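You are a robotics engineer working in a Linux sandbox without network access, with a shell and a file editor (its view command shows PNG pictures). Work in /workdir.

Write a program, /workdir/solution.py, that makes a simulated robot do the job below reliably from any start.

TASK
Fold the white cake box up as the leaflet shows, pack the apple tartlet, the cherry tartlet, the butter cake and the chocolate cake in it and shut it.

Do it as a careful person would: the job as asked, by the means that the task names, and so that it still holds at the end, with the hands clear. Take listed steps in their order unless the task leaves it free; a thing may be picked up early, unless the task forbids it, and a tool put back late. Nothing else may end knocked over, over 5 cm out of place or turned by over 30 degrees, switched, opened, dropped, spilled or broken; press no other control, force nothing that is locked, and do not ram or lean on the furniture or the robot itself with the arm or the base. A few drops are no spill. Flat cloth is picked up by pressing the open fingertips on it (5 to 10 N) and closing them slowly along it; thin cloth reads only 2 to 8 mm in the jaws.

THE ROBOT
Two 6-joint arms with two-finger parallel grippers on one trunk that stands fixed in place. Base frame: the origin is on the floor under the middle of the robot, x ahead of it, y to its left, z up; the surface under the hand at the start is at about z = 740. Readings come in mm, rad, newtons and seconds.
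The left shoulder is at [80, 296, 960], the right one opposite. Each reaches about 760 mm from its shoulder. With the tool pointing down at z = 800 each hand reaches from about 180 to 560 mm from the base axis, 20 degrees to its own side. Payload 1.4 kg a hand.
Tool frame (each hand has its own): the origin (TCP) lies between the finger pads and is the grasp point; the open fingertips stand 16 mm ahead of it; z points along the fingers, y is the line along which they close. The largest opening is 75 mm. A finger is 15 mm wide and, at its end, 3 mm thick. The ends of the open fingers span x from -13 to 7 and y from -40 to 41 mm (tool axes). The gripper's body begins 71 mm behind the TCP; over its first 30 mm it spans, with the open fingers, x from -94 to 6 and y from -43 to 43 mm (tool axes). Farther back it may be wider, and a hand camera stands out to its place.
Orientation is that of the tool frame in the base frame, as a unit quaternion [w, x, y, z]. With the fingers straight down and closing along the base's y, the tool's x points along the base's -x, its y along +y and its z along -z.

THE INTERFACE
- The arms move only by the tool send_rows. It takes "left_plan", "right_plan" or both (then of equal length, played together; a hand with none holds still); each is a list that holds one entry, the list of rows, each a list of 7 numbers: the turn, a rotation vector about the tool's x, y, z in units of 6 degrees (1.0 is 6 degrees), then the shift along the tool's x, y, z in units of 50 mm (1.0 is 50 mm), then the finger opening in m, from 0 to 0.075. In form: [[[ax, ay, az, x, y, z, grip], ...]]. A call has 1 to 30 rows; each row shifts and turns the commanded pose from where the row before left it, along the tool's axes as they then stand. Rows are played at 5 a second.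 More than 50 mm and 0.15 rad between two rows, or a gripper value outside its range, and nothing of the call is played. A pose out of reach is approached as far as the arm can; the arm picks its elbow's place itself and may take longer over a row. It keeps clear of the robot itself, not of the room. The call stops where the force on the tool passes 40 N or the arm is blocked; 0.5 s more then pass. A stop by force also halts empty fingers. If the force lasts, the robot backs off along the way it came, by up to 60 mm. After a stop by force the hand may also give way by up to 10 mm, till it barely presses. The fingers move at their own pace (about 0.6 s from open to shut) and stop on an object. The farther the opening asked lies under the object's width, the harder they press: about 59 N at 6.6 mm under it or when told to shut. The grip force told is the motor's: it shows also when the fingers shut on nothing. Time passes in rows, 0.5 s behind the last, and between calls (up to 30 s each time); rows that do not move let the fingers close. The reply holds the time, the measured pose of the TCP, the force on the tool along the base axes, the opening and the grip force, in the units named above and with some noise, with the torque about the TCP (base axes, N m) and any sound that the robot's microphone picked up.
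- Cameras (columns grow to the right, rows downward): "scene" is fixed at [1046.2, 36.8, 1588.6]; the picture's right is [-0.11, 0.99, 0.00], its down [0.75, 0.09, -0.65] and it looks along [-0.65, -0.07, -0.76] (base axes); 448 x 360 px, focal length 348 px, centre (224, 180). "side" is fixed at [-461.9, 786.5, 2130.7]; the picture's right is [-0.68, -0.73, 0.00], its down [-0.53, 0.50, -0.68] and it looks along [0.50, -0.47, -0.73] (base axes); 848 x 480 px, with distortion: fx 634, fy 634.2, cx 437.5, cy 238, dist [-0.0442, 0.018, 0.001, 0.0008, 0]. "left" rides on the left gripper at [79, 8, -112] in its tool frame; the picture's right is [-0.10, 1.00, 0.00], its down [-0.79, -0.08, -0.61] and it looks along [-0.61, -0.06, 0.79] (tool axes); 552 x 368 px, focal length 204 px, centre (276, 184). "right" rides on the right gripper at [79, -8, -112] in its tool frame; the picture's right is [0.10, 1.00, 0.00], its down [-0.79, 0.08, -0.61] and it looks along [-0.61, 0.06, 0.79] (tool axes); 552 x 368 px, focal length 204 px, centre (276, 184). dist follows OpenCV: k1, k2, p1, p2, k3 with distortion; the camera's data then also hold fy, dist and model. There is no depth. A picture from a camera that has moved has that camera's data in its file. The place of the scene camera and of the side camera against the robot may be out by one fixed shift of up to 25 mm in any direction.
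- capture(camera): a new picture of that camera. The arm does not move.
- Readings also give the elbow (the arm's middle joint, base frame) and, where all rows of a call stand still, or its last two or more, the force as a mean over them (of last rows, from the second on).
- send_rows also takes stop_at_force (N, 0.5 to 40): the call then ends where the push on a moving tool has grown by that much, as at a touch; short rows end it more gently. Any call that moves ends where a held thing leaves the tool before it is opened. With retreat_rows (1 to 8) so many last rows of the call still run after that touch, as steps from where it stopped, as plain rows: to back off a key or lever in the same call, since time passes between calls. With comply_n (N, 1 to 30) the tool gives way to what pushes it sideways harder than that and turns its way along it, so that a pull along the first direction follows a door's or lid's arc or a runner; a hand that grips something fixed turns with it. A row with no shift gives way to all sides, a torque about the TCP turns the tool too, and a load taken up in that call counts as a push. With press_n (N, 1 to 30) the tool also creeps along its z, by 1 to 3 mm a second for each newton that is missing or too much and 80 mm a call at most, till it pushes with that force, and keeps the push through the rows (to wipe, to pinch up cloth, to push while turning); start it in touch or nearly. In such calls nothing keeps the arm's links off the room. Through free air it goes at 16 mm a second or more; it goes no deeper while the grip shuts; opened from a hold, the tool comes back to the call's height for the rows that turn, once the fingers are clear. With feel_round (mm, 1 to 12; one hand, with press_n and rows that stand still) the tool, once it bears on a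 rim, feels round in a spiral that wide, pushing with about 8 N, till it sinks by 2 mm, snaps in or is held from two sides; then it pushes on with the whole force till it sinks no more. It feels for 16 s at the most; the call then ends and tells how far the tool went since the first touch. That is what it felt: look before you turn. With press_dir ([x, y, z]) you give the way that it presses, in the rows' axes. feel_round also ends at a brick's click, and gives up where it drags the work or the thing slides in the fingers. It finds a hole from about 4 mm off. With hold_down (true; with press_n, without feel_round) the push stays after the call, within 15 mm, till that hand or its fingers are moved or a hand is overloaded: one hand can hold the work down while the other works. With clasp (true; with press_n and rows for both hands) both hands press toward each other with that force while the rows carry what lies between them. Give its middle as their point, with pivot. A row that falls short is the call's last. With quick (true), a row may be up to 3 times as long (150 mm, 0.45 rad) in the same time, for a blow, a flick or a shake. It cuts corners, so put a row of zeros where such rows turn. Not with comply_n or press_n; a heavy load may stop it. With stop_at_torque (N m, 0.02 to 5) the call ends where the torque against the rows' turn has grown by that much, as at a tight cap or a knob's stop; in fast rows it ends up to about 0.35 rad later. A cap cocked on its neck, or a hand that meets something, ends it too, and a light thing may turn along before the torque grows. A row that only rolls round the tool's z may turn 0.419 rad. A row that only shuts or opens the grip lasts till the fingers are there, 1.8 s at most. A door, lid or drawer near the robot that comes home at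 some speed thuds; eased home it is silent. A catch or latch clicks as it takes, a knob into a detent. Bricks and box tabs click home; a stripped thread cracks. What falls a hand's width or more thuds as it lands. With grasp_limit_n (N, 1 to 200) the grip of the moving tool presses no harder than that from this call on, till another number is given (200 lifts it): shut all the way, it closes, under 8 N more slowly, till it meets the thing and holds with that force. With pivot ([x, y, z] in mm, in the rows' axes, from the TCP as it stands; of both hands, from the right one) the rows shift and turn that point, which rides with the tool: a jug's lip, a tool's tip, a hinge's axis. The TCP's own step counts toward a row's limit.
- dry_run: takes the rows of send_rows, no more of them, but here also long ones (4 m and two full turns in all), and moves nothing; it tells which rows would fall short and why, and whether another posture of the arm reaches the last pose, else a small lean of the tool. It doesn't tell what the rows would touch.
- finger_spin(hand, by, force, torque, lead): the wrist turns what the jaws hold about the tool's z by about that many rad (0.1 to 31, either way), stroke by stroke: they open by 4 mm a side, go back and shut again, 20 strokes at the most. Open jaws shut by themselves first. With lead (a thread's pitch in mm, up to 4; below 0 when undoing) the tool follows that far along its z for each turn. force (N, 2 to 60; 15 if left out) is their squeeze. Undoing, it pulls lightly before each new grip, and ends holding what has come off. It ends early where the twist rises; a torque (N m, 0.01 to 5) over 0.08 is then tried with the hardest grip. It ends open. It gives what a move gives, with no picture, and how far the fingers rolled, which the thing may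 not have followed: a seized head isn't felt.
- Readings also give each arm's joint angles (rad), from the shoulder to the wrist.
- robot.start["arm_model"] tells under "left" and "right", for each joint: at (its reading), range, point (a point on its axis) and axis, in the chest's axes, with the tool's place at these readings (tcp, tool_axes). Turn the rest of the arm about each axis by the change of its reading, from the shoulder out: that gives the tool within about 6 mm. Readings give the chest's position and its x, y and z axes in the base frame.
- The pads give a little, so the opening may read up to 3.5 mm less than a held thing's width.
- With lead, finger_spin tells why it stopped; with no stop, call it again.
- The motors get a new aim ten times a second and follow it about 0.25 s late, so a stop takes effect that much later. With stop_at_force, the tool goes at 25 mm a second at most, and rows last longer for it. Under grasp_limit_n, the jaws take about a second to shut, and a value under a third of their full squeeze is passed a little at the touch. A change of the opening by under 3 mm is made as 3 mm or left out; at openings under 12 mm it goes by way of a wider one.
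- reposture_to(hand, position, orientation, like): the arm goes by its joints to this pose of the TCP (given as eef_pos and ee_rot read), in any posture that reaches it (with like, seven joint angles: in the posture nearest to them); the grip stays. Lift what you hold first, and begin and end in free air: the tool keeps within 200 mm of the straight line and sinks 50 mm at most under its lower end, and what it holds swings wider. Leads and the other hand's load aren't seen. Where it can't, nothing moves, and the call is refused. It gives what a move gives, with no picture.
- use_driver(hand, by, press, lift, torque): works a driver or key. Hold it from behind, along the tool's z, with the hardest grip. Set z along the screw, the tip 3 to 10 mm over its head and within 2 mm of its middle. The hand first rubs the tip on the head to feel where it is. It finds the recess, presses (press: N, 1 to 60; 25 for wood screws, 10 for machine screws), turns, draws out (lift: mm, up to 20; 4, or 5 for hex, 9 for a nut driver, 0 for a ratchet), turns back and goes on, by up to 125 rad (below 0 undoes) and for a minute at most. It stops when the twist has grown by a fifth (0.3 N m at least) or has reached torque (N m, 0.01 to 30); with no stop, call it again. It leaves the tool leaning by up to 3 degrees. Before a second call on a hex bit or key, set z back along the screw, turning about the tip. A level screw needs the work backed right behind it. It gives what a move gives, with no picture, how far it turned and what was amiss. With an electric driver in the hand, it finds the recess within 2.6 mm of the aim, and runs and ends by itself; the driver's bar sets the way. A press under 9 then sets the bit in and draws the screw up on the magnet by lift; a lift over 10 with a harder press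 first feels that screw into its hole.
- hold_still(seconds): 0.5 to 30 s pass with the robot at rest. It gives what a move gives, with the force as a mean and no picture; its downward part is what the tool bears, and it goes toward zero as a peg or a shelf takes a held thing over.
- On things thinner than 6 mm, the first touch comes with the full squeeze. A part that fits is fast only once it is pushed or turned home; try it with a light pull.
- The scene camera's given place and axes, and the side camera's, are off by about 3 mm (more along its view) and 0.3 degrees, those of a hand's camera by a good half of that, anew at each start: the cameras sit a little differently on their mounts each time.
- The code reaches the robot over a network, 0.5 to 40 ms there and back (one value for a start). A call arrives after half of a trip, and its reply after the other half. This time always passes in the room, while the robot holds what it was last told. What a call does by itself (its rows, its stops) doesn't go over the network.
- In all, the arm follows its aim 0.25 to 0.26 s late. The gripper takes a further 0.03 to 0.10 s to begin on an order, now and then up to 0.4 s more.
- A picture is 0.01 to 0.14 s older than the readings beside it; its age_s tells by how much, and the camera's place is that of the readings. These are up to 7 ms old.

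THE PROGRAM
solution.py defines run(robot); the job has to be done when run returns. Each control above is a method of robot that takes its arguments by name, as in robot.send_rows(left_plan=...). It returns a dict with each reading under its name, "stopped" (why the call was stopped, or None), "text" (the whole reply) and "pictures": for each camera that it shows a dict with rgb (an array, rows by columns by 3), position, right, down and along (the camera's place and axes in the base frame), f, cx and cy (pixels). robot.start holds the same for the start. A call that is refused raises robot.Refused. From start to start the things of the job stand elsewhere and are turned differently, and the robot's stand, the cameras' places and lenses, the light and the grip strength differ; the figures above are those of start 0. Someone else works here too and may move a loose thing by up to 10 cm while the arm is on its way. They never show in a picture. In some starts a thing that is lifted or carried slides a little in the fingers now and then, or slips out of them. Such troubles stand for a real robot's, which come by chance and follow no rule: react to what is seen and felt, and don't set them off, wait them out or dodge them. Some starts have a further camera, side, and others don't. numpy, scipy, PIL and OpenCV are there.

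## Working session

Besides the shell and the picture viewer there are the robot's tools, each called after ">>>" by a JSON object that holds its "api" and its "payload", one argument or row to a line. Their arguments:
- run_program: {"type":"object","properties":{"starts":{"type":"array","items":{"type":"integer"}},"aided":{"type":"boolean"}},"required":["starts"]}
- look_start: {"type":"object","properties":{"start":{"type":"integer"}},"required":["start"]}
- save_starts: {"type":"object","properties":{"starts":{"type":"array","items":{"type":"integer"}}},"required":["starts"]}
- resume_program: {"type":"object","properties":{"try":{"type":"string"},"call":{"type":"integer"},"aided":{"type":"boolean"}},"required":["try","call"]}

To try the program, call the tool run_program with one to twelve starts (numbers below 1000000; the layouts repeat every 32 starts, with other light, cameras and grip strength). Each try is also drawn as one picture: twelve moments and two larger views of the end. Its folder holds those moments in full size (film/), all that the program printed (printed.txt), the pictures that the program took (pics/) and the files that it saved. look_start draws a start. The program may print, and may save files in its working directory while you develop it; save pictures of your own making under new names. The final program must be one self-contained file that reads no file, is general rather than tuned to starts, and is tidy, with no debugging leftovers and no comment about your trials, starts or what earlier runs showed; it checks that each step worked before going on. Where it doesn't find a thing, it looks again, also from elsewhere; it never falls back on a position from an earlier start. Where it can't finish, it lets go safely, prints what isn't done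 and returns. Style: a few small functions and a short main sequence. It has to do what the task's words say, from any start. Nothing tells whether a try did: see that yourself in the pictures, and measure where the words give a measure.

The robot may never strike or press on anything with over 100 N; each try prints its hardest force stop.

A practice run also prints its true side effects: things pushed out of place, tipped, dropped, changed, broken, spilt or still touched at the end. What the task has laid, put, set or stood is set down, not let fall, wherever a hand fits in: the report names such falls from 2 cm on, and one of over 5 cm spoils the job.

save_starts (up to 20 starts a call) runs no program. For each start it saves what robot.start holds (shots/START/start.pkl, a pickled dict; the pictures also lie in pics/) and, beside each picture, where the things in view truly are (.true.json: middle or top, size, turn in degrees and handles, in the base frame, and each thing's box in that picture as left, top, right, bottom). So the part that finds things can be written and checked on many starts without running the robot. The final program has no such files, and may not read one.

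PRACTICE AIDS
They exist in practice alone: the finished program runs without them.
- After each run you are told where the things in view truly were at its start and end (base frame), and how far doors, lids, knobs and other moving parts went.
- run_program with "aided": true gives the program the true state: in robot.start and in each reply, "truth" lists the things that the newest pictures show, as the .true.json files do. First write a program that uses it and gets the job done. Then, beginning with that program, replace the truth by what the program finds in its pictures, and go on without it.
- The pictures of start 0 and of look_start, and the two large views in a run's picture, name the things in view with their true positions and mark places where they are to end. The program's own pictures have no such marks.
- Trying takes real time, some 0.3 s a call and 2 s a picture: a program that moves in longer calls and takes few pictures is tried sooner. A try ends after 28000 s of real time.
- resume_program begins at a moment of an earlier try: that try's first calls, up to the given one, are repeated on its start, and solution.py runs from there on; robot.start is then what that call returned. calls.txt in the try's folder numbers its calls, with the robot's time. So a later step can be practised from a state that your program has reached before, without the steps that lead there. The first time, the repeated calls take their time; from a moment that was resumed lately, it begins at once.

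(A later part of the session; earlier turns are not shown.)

>>> {"api": "resume_program", "payload": {
  "try": "048_start4",
  "call": 249,
  "aided": true
}}

```text
start 4: the program ran to its end; ended at 563 s after 26 calls; force stops 1, the hardest at 66 N; side effects: cake box is still touched; picture: runs/052_start4/film.png
truly, at the start (base frame, mm): white cake box middle [468.0, 69.0, 741.0], turned 95.0 degrees; apple tartlet middle [266.0, 327.0, 757.0], turned -82.0 degrees; white cake box inside top [467.0, 69.0, 743.0], turned 95.0 degrees; cherry tartlet middle [351.0, 339.0, 757.0], turned -42.0 degrees; butter cake middle [337.0, -260.0, 757.0], turned -126.0 degrees; chocolate cake middle [299.0, -338.0, 757.0], turned -86.0 degrees; white cake box left lid wing middle [285.0, -48.0, 741.0], turned to 0.0 degrees (shut 90.0, open 0.0); white cake box left back ear middle [382.0, -49.0, 741.0], turned to 0.0 degrees (shut 90.0, open 0.0); white cake box right lid wing middle [267.0, 151.0, 741.0], turned to 0.0 degrees (shut 90.0, open 0.0); white cake box right back ear middle [362.0, 170.0, 741.0], turned to 0.0 degrees (shut 90.0, open 0.0); white cake box lid middle [279.0, 52.0, 741.0], turned to 0.0 degrees (shut 90.0, open 0.0); white cake box back wall middle [371.0, 60.0, 741.0], turned to -0.0 degrees (shut 90.0, open 0.0); white cake box left side middle [478.0, -40.0, 741.0], turned to 0.0 degrees (shut 90.0, open 0.0); white cake box lid flap middle [191.0, 44.0, 741.0], turned to 0.0 degrees (shut 90.0, open 0.0); white cake box right side middle [458.0, 179.0, 741.0], turned to 0.0 degrees (shut 90.0, open 0.0); cake board middle [318.0, -299.0, 744.0], turned 154.0 degrees
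truly, at the end (base frame, mm): white cake box middle [402.0, -7.0, 741.0], turned -51.0 degrees; apple tartlet middle [266.0, 327.0, 757.0], turned -82.0 degrees; white cake box inside top [403.0, -5.0, 743.0], turned -51.0 degrees; cherry tartlet middle [351.0, 339.0, 757.0], turned -42.0 degrees; butter cake middle [337.0, -260.0, 757.0], turned -126.0 degrees; chocolate cake middle [299.0, -338.0, 757.0], turned -86.0 degrees; white cake box inner wall middle [350.0, -49.0, 767.0], turned to 101.1 degrees (shut 90.0, open 0.0); white cake box front wall middle [344.0, -53.0, 765.0], turned to 89.5 degrees (shut 90.0, open 0.0); white cake box wall top middle [347.0, -51.0, 789.0], turned to 77.8 degrees (shut 90.0, open 0.0); white cake box right back ear middle [494.0, -10.0, 766.0], turned to 92.2 degrees (shut 90.0, open 0.0); white cake box back wall middle [478.0, 55.0, 742.0], turned to 0.0 degrees (shut 90.0, open 0.0); white cake box left back ear middle [419.0, 85.0, 766.0], turned to 88.6 degrees (shut 90.0, open 0.0); white cake box right side middle [457.0, -74.0, 765.0], turned to 88.6 degrees (shut 90.0, open 0.0); white cake box left side middle [347.0, 61.0, 765.0], turned to 88.6 degrees (shut 90.0, open 0.0); white cake box lid middle [550.0, 113.0, 742.0], turned to -0.0 degrees (shut 90.0, open 0.0); white cake box right lid wing middle [615.0, 38.0, 742.0], turned to 1.2 degrees (shut 90.0, open 0.0)
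truly, parts that move: white cake box left lid wing turns from 90 (shut) to 0 (open) degrees: 0 at the start, 0 to 0 on the way, 0 at the end; white cake box left back ear turns from 90 (shut) to 0 (open) degrees: 0 at the start, 0 to 88.8 on the way, 88.6 at the end; white cake box right lid wing turns from 90 (shut) to 0 (open) degrees: 0 at the start, 0 to 1.2 on the way, 1.2 at the end; white cake box right back ear turns from 90 (shut) to 0 (open) degrees: 0 at the start, 0 to 92.4 on the way, 92.2 at the end; white cake box lid turns from 90 (shut) to 0 (open) degrees: 0 at the start, 0 to 0.8 on the way, -0 at the end; white cake box back wall turns from 90 (shut) to 0 (open) degrees: -0 at the start, -0 to 4.1 on the way, 0 at the end; white cake box left side turns from 90 (shut) to 0 (open) degrees: 0 at the start, 0 to 90.2 on the way, 88.6 at the end; white cake box lid flap turns from 90 (shut) to 0 (open) degrees: 0 at the start, 0 to 0 on the way, 0 at the end
```

```bash
cd /workdir && tools/X
```

```text
down w 36.5 2.9 Fz 4.9 tipz 757.6 [90.5, 97.6, 47.8] tab [-40.6 9 ] 0.0
squeezed w 8.8 25.3 Fz 3.3 tipz 757.9 [90.2, 71.2, 108.9] tab [-67.4 4.2] 0.0
up w 12.8 0.0 Fz -1.1 tipz 767.8 [89.7, 73.7, 105.1] tab [-66.3 4 ] 0.0
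clamp w 8.5 49.9 Fz -0.1 tipz 768.1 [89.9, 74.4, 105.9] tab [-67.5 3.9] 0.0
preload w 8.5 50.3 Fz 25.8 tipz 767.2 [90.2, 74.2, 106.1] tab [-67.5 3.9] 0.0
ease w 14.9 22.7 Fz 19.1 tipz 756.3 [90.6, 75.6, 103.3] tab [-66.3 3.7] 0.0
relax w 11.0 3.1 Fz 2.5 tipz 757.5 [90.4, 75.9, 103.0] tab [-66.3 3.7] 0.0
up w 12.8 0.6 Fz -1.7 tipz 767.4 [89.6, 76.7, 102.2] tab [-66.3 3.7] 0.0
clamp w 8.6 49.9 Fz 0.4 tipz 767.6 [89.9, 77.2, 103.3] tab [-67.6 3.6] 0.0
preload w 8.6 49.8 Fz 23.4 tipz 766.7 [90.3, 77.1, 103.3] tab [-67.5 3.5] 0.0
STOP stopped in row 2 (right hand): the force on the tool passed its limit at 66 N (the readings are from after the stop); the commanded pose is now the measured one
ease w 18.6 0.0 Fz 0.3 tipz 757.9 [89.5, 77.2, 101.7] tab [-66.3 3.6] 0.0
relax w 10.2 5.8 Fz -4.3 tipz 772.5 [89.6, 77.9, 102.2] tab [-67.3 3.5] 5.0
open w 24.2 0.1 Fz -2.1 tipz 773.1 [89.5, 77.8, 101.1] tab [-66.3 3.6] 0.0
```

```bash
cd /workdir && wc -l src/*.py && ls tools
```

```text
  128 src/a_geo.py
   74 src/b_box.py
  164 src/c_arm.py
  168 src/d_vis.py
  111 src/dbg.py
  232 src/e_rig.py
  101 src/f_find.py
  249 src/g_plan.py
  235 src/h_fold.py
   93 src/i_pack.py
  123 src/j_shut.py
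   52 src/k_main.py
 1730 total
F
L
R
S
X
an1.py
an2.py
an3.py
an4.py
an5.py
an6.py
b.sh
b2.sh
beam.py
cakes.py
cakeviews.py
chartall.py
col.py
dry.py
ed.py
fitcol.py
fitcol2.py
fitcol3.py
geom.py
m.py
map1.py
map2.py
map3.py
maps.py
mapx.py
ortho.py
pair.py
plan1.py
r.sh
reach.py
summ.py
t1.py
t2.py
t3.py
t4.py
t5.py
top.py
util.py
x.sh
```

```bash
cd /workdir && cat src/a_geo.py src/b_box.py src/c_arm.py
```

```text
import collections
import contextlib
import functools
import itertools
import re

import cv2
import numpy as np
from scipy.sparse.csgraph import dijkstra
from scipy.spatial import KDTree
from scipy.spatial.distance import cdist

# Lengths are in mm, angles in degrees (joints: rad), forces in N. Poses are 4 x 4 matrices;
# the arm's kinematics and the distances also take stacks of them.
TABLE = 740.0
X, Y, Z = EYE = np.eye(3)
DOWN = np.diag([-1.0, 1, -1])
TIP = np.array([1.0, 0, 16])


class Trouble(Exception):
    """A step did not work out."""


def rot(v):
    return cv2.Rodrigues(np.asarray(v, float))[0]


def rotvec(R):
    return cv2.Rodrigues(np.ascontiguousarray(R))[0].ravel()


def turn(axis, degrees):
    return rot(np.radians(degrees) * np.asarray(axis, float))


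def pose(p, R=EYE):
    T = np.eye(4)
    T[:3, :3], T[:3, 3] = R, p
    return T


def on_table(x, y, yaw=0):
    return pose([x, y, TABLE], turn(Z, yaw))


def swing(point, axis, degrees):
    """The motion that turns about an axis through a point."""
    R = turn(axis, degrees)
    return pose((EYE - R) @ point, R)


def inv(T):
    return pose(-T[:3, :3].T @ T[:3, 3], T[:3, :3].T)


def apply(T, points):
    return np.asarray(points) @ T[:3, :3].T + T[:3, 3]


def nudge(T, v):
    return T @ pose(v[:3], rot(np.radians(v[3:6])))


def gap(A, B):
    """The nudge that takes pose A to pose B."""
    D = inv(A) @ B
    return np.r_[D[:3, 3], np.degrees(rotvec(D[:3, :3]))]


def line(A, B, step=15.0, angle=5.0):
    d = gap(A, B)
    n = int(max(np.linalg.norm(d[:3]) / step, np.linalg.norm(d[3:]) / angle)) + 1
    return [nudge(A, d * (k + 1) / n) for k in range(n)]


def square(M):
    u, _, vt = np.linalg.svd(np.array(M, float))
    return u @ vt


def unit(v):
    return np.asarray(v, float) / np.linalg.norm(v)


def wrap(degrees):
    return (degrees + 180) % 360 - 180


def tool_at(place, R, tip=TIP):
    """The tool's pose with orientation R and its point tip at the place given."""
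    return pose(np.asarray(place, float) - R @ tip, R)


def backed(T, by):
    return T @ pose([0, 0, -by])


def block(T, low, high):
    """An obstacle: the cuboid between two corners in the frame T."""
    low, high = np.array(low, float), np.array(high, float)
    return np.c_[inv(T @ pose((low + high) / 2))[:3], (high - low) / 2]


def moved(T, balls):
    """Balls (x, y, z, radius) taken along by a pose."""
    return balls @ np.swapaxes(T * np.c_[np.ones((4, 3)), [0, 0, 0, 1]], -1, -2) + T[..., None, :, 3] * [1, 1, 1, 0]


def room(balls, blocks):
    """Least distance between balls and blocks."""
    blocks, balls = np.float32(blocks).reshape(-1, 3, 5), np.float32(balls)
    x, y, z = (np.abs(balls[..., :3] @ blocks[:, k, :3].T + blocks[:, k, 3]) - blocks[:, k, 4] for k in range(3))
    deep = np.maximum(np.maximum(x, y), z)
    far = np.sqrt(sum(np.maximum(d, 0) ** 2 for d in (x, y, z))) + np.minimum(deep, 0)
    return (far - balls[..., 3:]).min((-1, -2), initial=1e3)


def apart(balls, others):
    """Least distance between two sets of balls."""
    far = cdist(balls[..., :3].reshape(-1, 3), others[:, :3]) - others[:, 3]
    return (far.min(1, initial=1e3).reshape(balls.shape[:-1]) - balls[..., 3]).min(-1)


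def screwed(twist, angles):
    """The turns by these angles (rad) about the axis of a twist matrix."""
    angles = np.asarray(angles)[..., None, None]
    return np.eye(twist.shape[-1]) + np.sin(angles) * twist + (1 - np.cos(angles)) * (twist @ twist)
# The blank in its own frame: origin under the middle of the floor, x to the right side, y to the lid.
def mirrored(half):
    return half + [(-x, y) for x, y in half[::-1]]


def blank():
    """Each panel's parent, a point and the axis of its crease, and its outline."""
    panels = {
        'floor': (None, None, None, mirrored([(86.5, -74), (86.5, 74)])),
        'front': ('floor', -74 * Y, -X, mirrored([(86.5, -121), (86.5, -74)])),
        'top': ('front', -121 * Y, -X, mirrored([(83.5, -128), (83.5, -121)])),
        'inner': ('top', -128 * Y, -X, mirrored([(30, -171.5), (31, -174.5), (64, -174.5), (65, -171.5), (81.3, -171.5), (83.7, -128)])),
        'back': ('floor', 74 * Y, X, mirrored([(86.5, 74), (86.5, 120.7)])),
        'lid': ('back', 120.7 * Y, X, mirrored([(83, 120.7), (83, 259)])),
        'flap': ('lid', 259 * Y, X, mirrored([(77.5, 259), (66, 297.5)])),
    }
    for hand, s in SIGN.items():
        side = hand + ' side'
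        for name, parent, point, axis, outline in (
            (side, 'floor', s * 86.5 * X, -s * Y, [(86.5, -70.7), (134, -70.7), (134, 70.7), (86.5, 70.7)]),
            (hand + ' front ear', side, -70.7 * Y, -X, [(88.5, -129.5), (122, -129.5), (132, -111), (132, -70.7), (88.5, -70.7)]),
            (hand + ' back ear', side, 70.7 * Y, X, [(89, 70.7), (132, 70.7), (132, 105), (122, 124), (89, 124)]),
            (hand + ' wing', 'lid', s * 82 * X, -s * Y, [(82, 124.5), (98, 133.5), (111, 150), (121.5, 170), (121.5, 237), (82, 252)]),
        ):
            panels[name] = parent, point, axis, [(s * x, y) for x, y in outline][::s]
    return panels


SIGN = {'right': 1, 'left': -1}
OPPOSITE = {'right': 'left', 'left': 'right'}
PANELS = blank()
SIDES, WINGS = ([f'{hand} {kind}' for hand in SIGN] for kind in ('side', 'wing'))
SLOTS = [[(s * 47.5 + a, -67 + b) for a, b in ((-18.3, -2.2), (-18.3, 2.2), (18.3, 2.2), (18.3, -2.2))] for s in (1, -1)]
SKIN = 1.5
MOVES = 'dx', 'dy', 'lift', 'spin', 'roll', 'pitch'


def panel_poses(box, state):
    """A state holds the creases' angles, and how the floor is moved from its place: dx, dy, lift, spin, roll (right end up), pitch (back end up)."""
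    dx, dy, lift, spin, roll, pitch = (state.get(key, 0) for key in MOVES)
    poses = {'floor': box @ pose([dx, dy, lift + SKIN], turn(Z, spin)) @ swing(-86.5 * np.sign(roll) * X, -Y, roll) @ swing(-74 * np.sign(pitch) * Y, X, pitch)}
    for name, (parent, point, axis, _) in PANELS.items():
        if parent:
            poses[name] = poses[parent] @ swing(point, axis, state.get(name, 0))
    return poses


def sweep(*stops, step=5.0):
    """The states on the way through the stops; each stop names only what changes."""
    states = [stops[0]]
    for stop in stops[1:]:
        last = states[-1]
        change = {key: stop[key] - last.get(key, 0) for key in stop}
        n = int(max(abs(by) / (3 if key in MOVES[:3] else 1) for key, by in change.items()) / step) + 1
        states += [{**last, **{key: stop[key] - by * (n - 1 - k) / n for key, by in change.items()}} for k in range(n)]
    return states


def bricks():
    """The panels as blocks in the flat blank. A wing tapers, so it takes three."""
    for name, (_, point, _, outline) in PANELS.items():
        s = np.sign(outline[0][0])
        for corners in [[(s * 82, a), (s * x, b)] for x, a, b in ((94, 127, 250), (107, 138, 245), (121.5, 160, 240))] if 'wing' in name else [outline]:
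            yield name, block(np.eye(4), [*np.min(corners, 0), -SKIN], [*np.max(corners, 0), SKIN])


BRICK_NAMES, BRICKS = (np.array(column) for column in zip(*bricks()))


def panel_blocks(box, angles):
    poses = {name: inv(T) for name, T in panel_poses(box, angles).items()}
    return np.dstack([BRICKS[:, :, :4] @ [poses[name] for name in BRICK_NAMES], BRICKS[:, :, 4]])


def finger_balls():
    balls = []
    for h, thick in ((1, 2.2), (8, 3.7), (16, 5.4), (25, 7.3), (35, 9.5), (47, 15), (60, 23), (72, 28)):
        for x in np.linspace(6 - thick / 2, min(-4 - h, 30 - 1.6 * h) + thick / 2, 2 + h // 14):
            balls += [(x, s * thick / 2, 16 - h, thick / 2) for s in (1, -1)]
    return np.array(balls)


FINGERS = finger_balls()
HAND = np.array([(79, 0, -112, 24), (42, 0, -115, 12), (12, 0, -115, 12), (-44, -38, -125, 27), (-44, 38, -125, 27), (-44, 0, -140, 34)]
                + [(x, y, -82, 17) for x in (-78, -44, -10) for y in (-28, 0, 28)], float)
JAWS = np.array([(x, s * y, z, 12) for s in (1, -1) for x, y, z in ((-86, 52, -56), (-45, 52, -42), (-4, 56, -52), (-5, 44, 8))], float)
# The links' balls: how far along the link from its joint, how far out from it, radius.
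LINKS = {3: np.array([(70, 0, 34), (60, 70, 34), (83, 72, 34), (0, 0, 48)]),
         2: np.array([(220, 8, 41), (155, 30, 36), (90, 37, 42), (20, 30, 60)]),
         1: np.array([(along, 0, 42) for along in (200, 150, 100, 50, 0)])}
NO_LOAD = np.zeros((0, 4))
STAND = [block(np.eye(4), (-90, -430, 790), (165, 430, 851)), block(np.eye(4), (-120, -80, 0), (60, 80, 1600))]


class Arm:
    """One arm: its kinematics, how far it truly is from its readings, and the rows that steer it."""

    # The unknown errors: joint offsets, sag per N m, play of the wrist, gain of two joints, base pose,
    # camera mount, and what is left over at a single picture.
    SPREAD = np.r_[1, 1.5, 1.5, 2.5, 2.5, 4, 0.07, 0.1, 0.3, 0.4, 0.3, 1.0, 0.5, 4, 4, 4, 0.6, 1, 0.3, np.repeat([1.7, 0.2, 0.9, 0.2], 3)]
    TYPICAL = np.r_[np.zeros(6), 0.03, 0.05, 0.5, 0.5, 0.25, np.zeros(20)]
    STIFFNESS = np.array([80, 80, 80, 10, 10, 10])
    MASS = np.array([0, 1.5, 1.0, 0.47, 0.37, 0.55])
    FRICTION = np.radians([0.18, 0.7, 0.5, 0.33, 0.38, 0.42])
    DROOP = np.radians([0, 0.3, -0.3, 0, 0, 0])

    def __init__(self, start, name):
        model = start['arm_model'][name]
        self.name = name
        self.used = [i for i, a in enumerate(model['axis']) if np.any(a)]
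        chest = pose(start['chest position'], square(start['chest axes']).T)
        self.at, self.range, point, axis = (np.array(model[k], float)[self.used] for k in ('at', 'range', 'point', 'axis'))
        self.point, self.axis = apply(chest, point), np.array([chest[:3, :3] @ unit(a) for a in axis])
        self.point[4] = self.point[5] + self.axis[5] * (self.axis[5] @ (self.point[4] - self.point[5]))
        self.tool = chest @ pose(model['tcp'], square(model['tool_axes']).T)
        self.twist = np.array([np.r_[np.c_[np.cross(EYE, a), np.cross(p, a)], np.zeros((1, 4))] for p, a in zip(self.point, self.axis)])
        self.shells = {joint: np.c_[self.point[joint] + link[:, :2] @ [along, np.cross(along, self.axis[joint])], link[:, 2]]
                       for joint, link in LINKS.items() for along in [unit(self.point[joint + 1] - self.point[joint])]}
        self.errors = self.TYPICAL.copy()
        self.hear(start)
        self.rebase()
        self.grip, self.load = self.width, NO_LOAD

    def links(self, q):
        """How each link has moved from where the model has it."""
        return list(itertools.accumulate(np.moveaxis(screwed(self.twist, q - self.at), -3, 0), np.matmul))

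    def chain(self, q):
        """The tool's pose as it is read."""
        return self.links(q)[5] @ self.tool

    def solve(self, T):
        """The joint angles for a pose, not checked against their ranges."""
        (across, bend, roll), hats = self.axis[[1, 4, 5]], self.twist[:, :3, :3]
        out, M = hats[1] @ Z, T @ inv(self.tool)
        flat = lambda v: v @ out + 1j * v[..., 2]
        wrist = M[..., :3, :] @ np.r_[self.point[4], 1] - self.point[0]
        yaw = np.arctan2(wrist @ across, wrist @ out) * self.axis[0, 2]
        back = screwed(hats[0], -yaw)
        R = back @ M[..., :3, :3]
        tilt = (np.arccos(roll @ across) - np.arccos(np.clip(R @ roll @ across, -1, 1))) * np.sign(hats[4] @ roll @ across)
        pitch = np.angle(flat(screwed(hats[4], tilt) @ roll) / flat(R @ roll))
        rest = screwed(hats[4], -tilt) @ screwed(hats[1], -pitch) @ R @ bend
        spin = np.arctan2(rest @ hats[4].T @ roll, rest @ bend)
        shoulder, upper, fore, last = flat(np.diff(self.point[:5], axis=0))
        reach = flat((back @ wrist[..., None])[..., 0]) - shoulder - last * np.exp(-1j * pitch)
        fold = np.arccos(np.clip((abs(reach) ** 2 - abs(upper) ** 2 - abs(fore) ** 2) / (2 * abs(upper * fore)), -1, 1)) + np.angle(fore / upper)
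        lift = np.angle((upper + fore * np.exp(-1j * fold)) / reach)
        return np.angle(np.exp(1j * (self.at + np.stack([yaw, lift, fold, pitch - lift - fold, tilt, spin], -1))))

    def slack(self, q):
        """Degrees left to the nearest joint limit or to a stretched elbow."""
        return np.degrees(np.minimum(np.minimum(q - self.range[:, 0], self.range[:, 1] - q).min(-1), q[..., 2] - 0.45))

    def levers(self, q, masses, way):
        """The torque on each joint, in N m, of forces along one direction at points (x, y, z, 1) times their size that ride on the links."""
        links = np.stack(self.links(q), -3)
        beyond = np.flip(np.cumsum(np.flip(links @ masses[..., None], -3), -3), -3)
        R, local = links[..., :3, :3], beyond[..., :3, :] - links[..., :3, 3:] * beyond[..., 3:, :]
        speeds = self.twist[:, :3, :3] @ (np.swapaxes(R, -1, -2) @ local) + self.twist[:, :3, 3:] * beyond[..., 3:, :]
        return (R @ speeds)[..., 0] @ way / 1000

    def bend(self, q, x):
        """How far the joints truly are from their readings q, given the errors x."""
        middles = np.r_[(self.point[:-1] + self.point[1:]) / 2, [apply(self.tool, [-40, 0, -100])]]
        load = self.levers(q, self.MASS[:, None] * np.c_[middles, np.ones(6)], -9.81 * Z)
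        d = x[:6] + np.r_[0, x[6:10], 0] * load + np.r_[x[11], 0, 0, 0, x[12], 0] * (q - [0.5, 0, 0, 0, 1.57, 0])
        d[..., 3] += x[10] * np.tanh(load[..., 3] / 0.05)
        return np.radians(d)

    def base(self, x):
        return nudge(pose(self.point[0]), x[13:19]) @ pose(-self.point[0])

    def true(self, q=None, x=None):
        """Where the tool truly is at the readings q."""
        q, x = self.q if q is None else q, self.errors if x is None else x
        return nudge(self.base(x) @ self.chain(q + self.bend(q, x)), x[25:31])

    def joints(self, T):
        """The readings at which the tool truly is at T."""
        x = self.errors
        real = self.solve(inv(self.base(x)) @ T @ inv(nudge(np.eye(4), x[25:31])))
        return real - self.bend(real, x)

    def balls(self, q, width, T=None):
        """As balls: the fingers with their load, the hand, the links, and all with the room that the robot keeps for open fingers."""
        T, links = self.true(q) if T is None else T, self.links(q)
        fingers = np.r_[FINGERS + np.outer(np.sign(FINGERS[:, 1]), [0, width / 2, 0, 0]), self.load]
        hand, rest = moved(T, HAND), np.concatenate([moved(links[joint], shell) for joint, shell in self.shells.items()], -2)
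        return moved(T, fingers), hand, rest, np.concatenate([moved(T, JAWS), hand, rest], -2)

    def leaning(self, place, lean, yaw, way=0):
        """The orientation for fingers at a place, turned by yaw, that lean toward the arm's base or by way beside it."""
        away = np.degrees(np.arctan2(*(place - self.point[0])[1::-1]))
        return turn(turn(Z, away + way) @ Y, -lean) @ turn(Z, away + yaw) @ DOWN

    def hear(self, reply):
        w, *v = reply[self.name + '_ee_rot']
        self.read = pose(reply[self.name + '_eef_pos'], rot(2 * np.arctan2(np.linalg.norm(v), w) * unit(v)))
        self.q = (np.array(reply[self.name + '_joint angles'])[self.used] + self.solve(self.read)) / 2
        self.width, self.force = reply[self.name + '_width'], np.array(reply[self.name + '_force'])

    def rebase(self):
        self.sent, self.aim, self.beyond, self.lead = self.read, self.q, self.q, np.zeros(6)

    def settle(self):
        """In free air: if the joints are not where they were sent, work out again what the robot was last told."""
        astray = np.any(np.abs(self.q - self.aim) > 2 * self.FRICTION + 0.006)
        if astray:
            self.sent = self.chain(self.q + self.lead * self.FRICTION - self.DROOP)
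        return astray

    def give(self, q, push):
        """How far the joints must be sent beyond q for the tips to push as asked."""
        return self.levers(q, np.outer(np.arange(6) == 5, [*apply(self.tool, TIP), 1]), push) / self.STIFFNESS

    def lag(self, way):
        """The push along a direction that the tips lack to reach their aim."""
        give = self.give(self.q, way)
        return (give * self.STIFFNESS) @ (self.aim - self.q) / (give ** 2 @ self.STIFFNESS)

    def strength(self, q, way):
        """The hardest push along a direction for which the robot does not yet take the arm for blocked."""
        give = self.give(q, way)
        change = self.chain(q + give) - self.chain(q)
        return np.min([0.17 / np.abs(give).max(-1), 135 / np.linalg.norm(change[..., 3], axis=-1), 0.4 / np.linalg.norm(change[..., :3], axis=(-1, -2))], 0)

    def row(self, q, grip, push):
        """The row that takes the joints to q. It leads them by what friction holds back and by the push."""
        q = np.clip(q, *self.range.T)
        self.lead = np.clip(self.lead + (q - self.aim) / 0.006, -1, 1)
        self.aim, self.beyond, self.grip = q, q + self.give(q, push), grip
        d = gap(self.sent, self.chain(np.clip(self.beyond + self.lead * self.FRICTION - self.DROOP, *self.range.T)))
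        d /= max(1, np.linalg.norm(d[:3]) / 49, np.linalg.norm(d[3:]) / 8.5)
        self.sent = nudge(self.sent, d)
        return [*map(float, d[3:] / 6), *map(float, d[:3] / 50), float(np.clip(grip, 0, 75) / 1000)]
```

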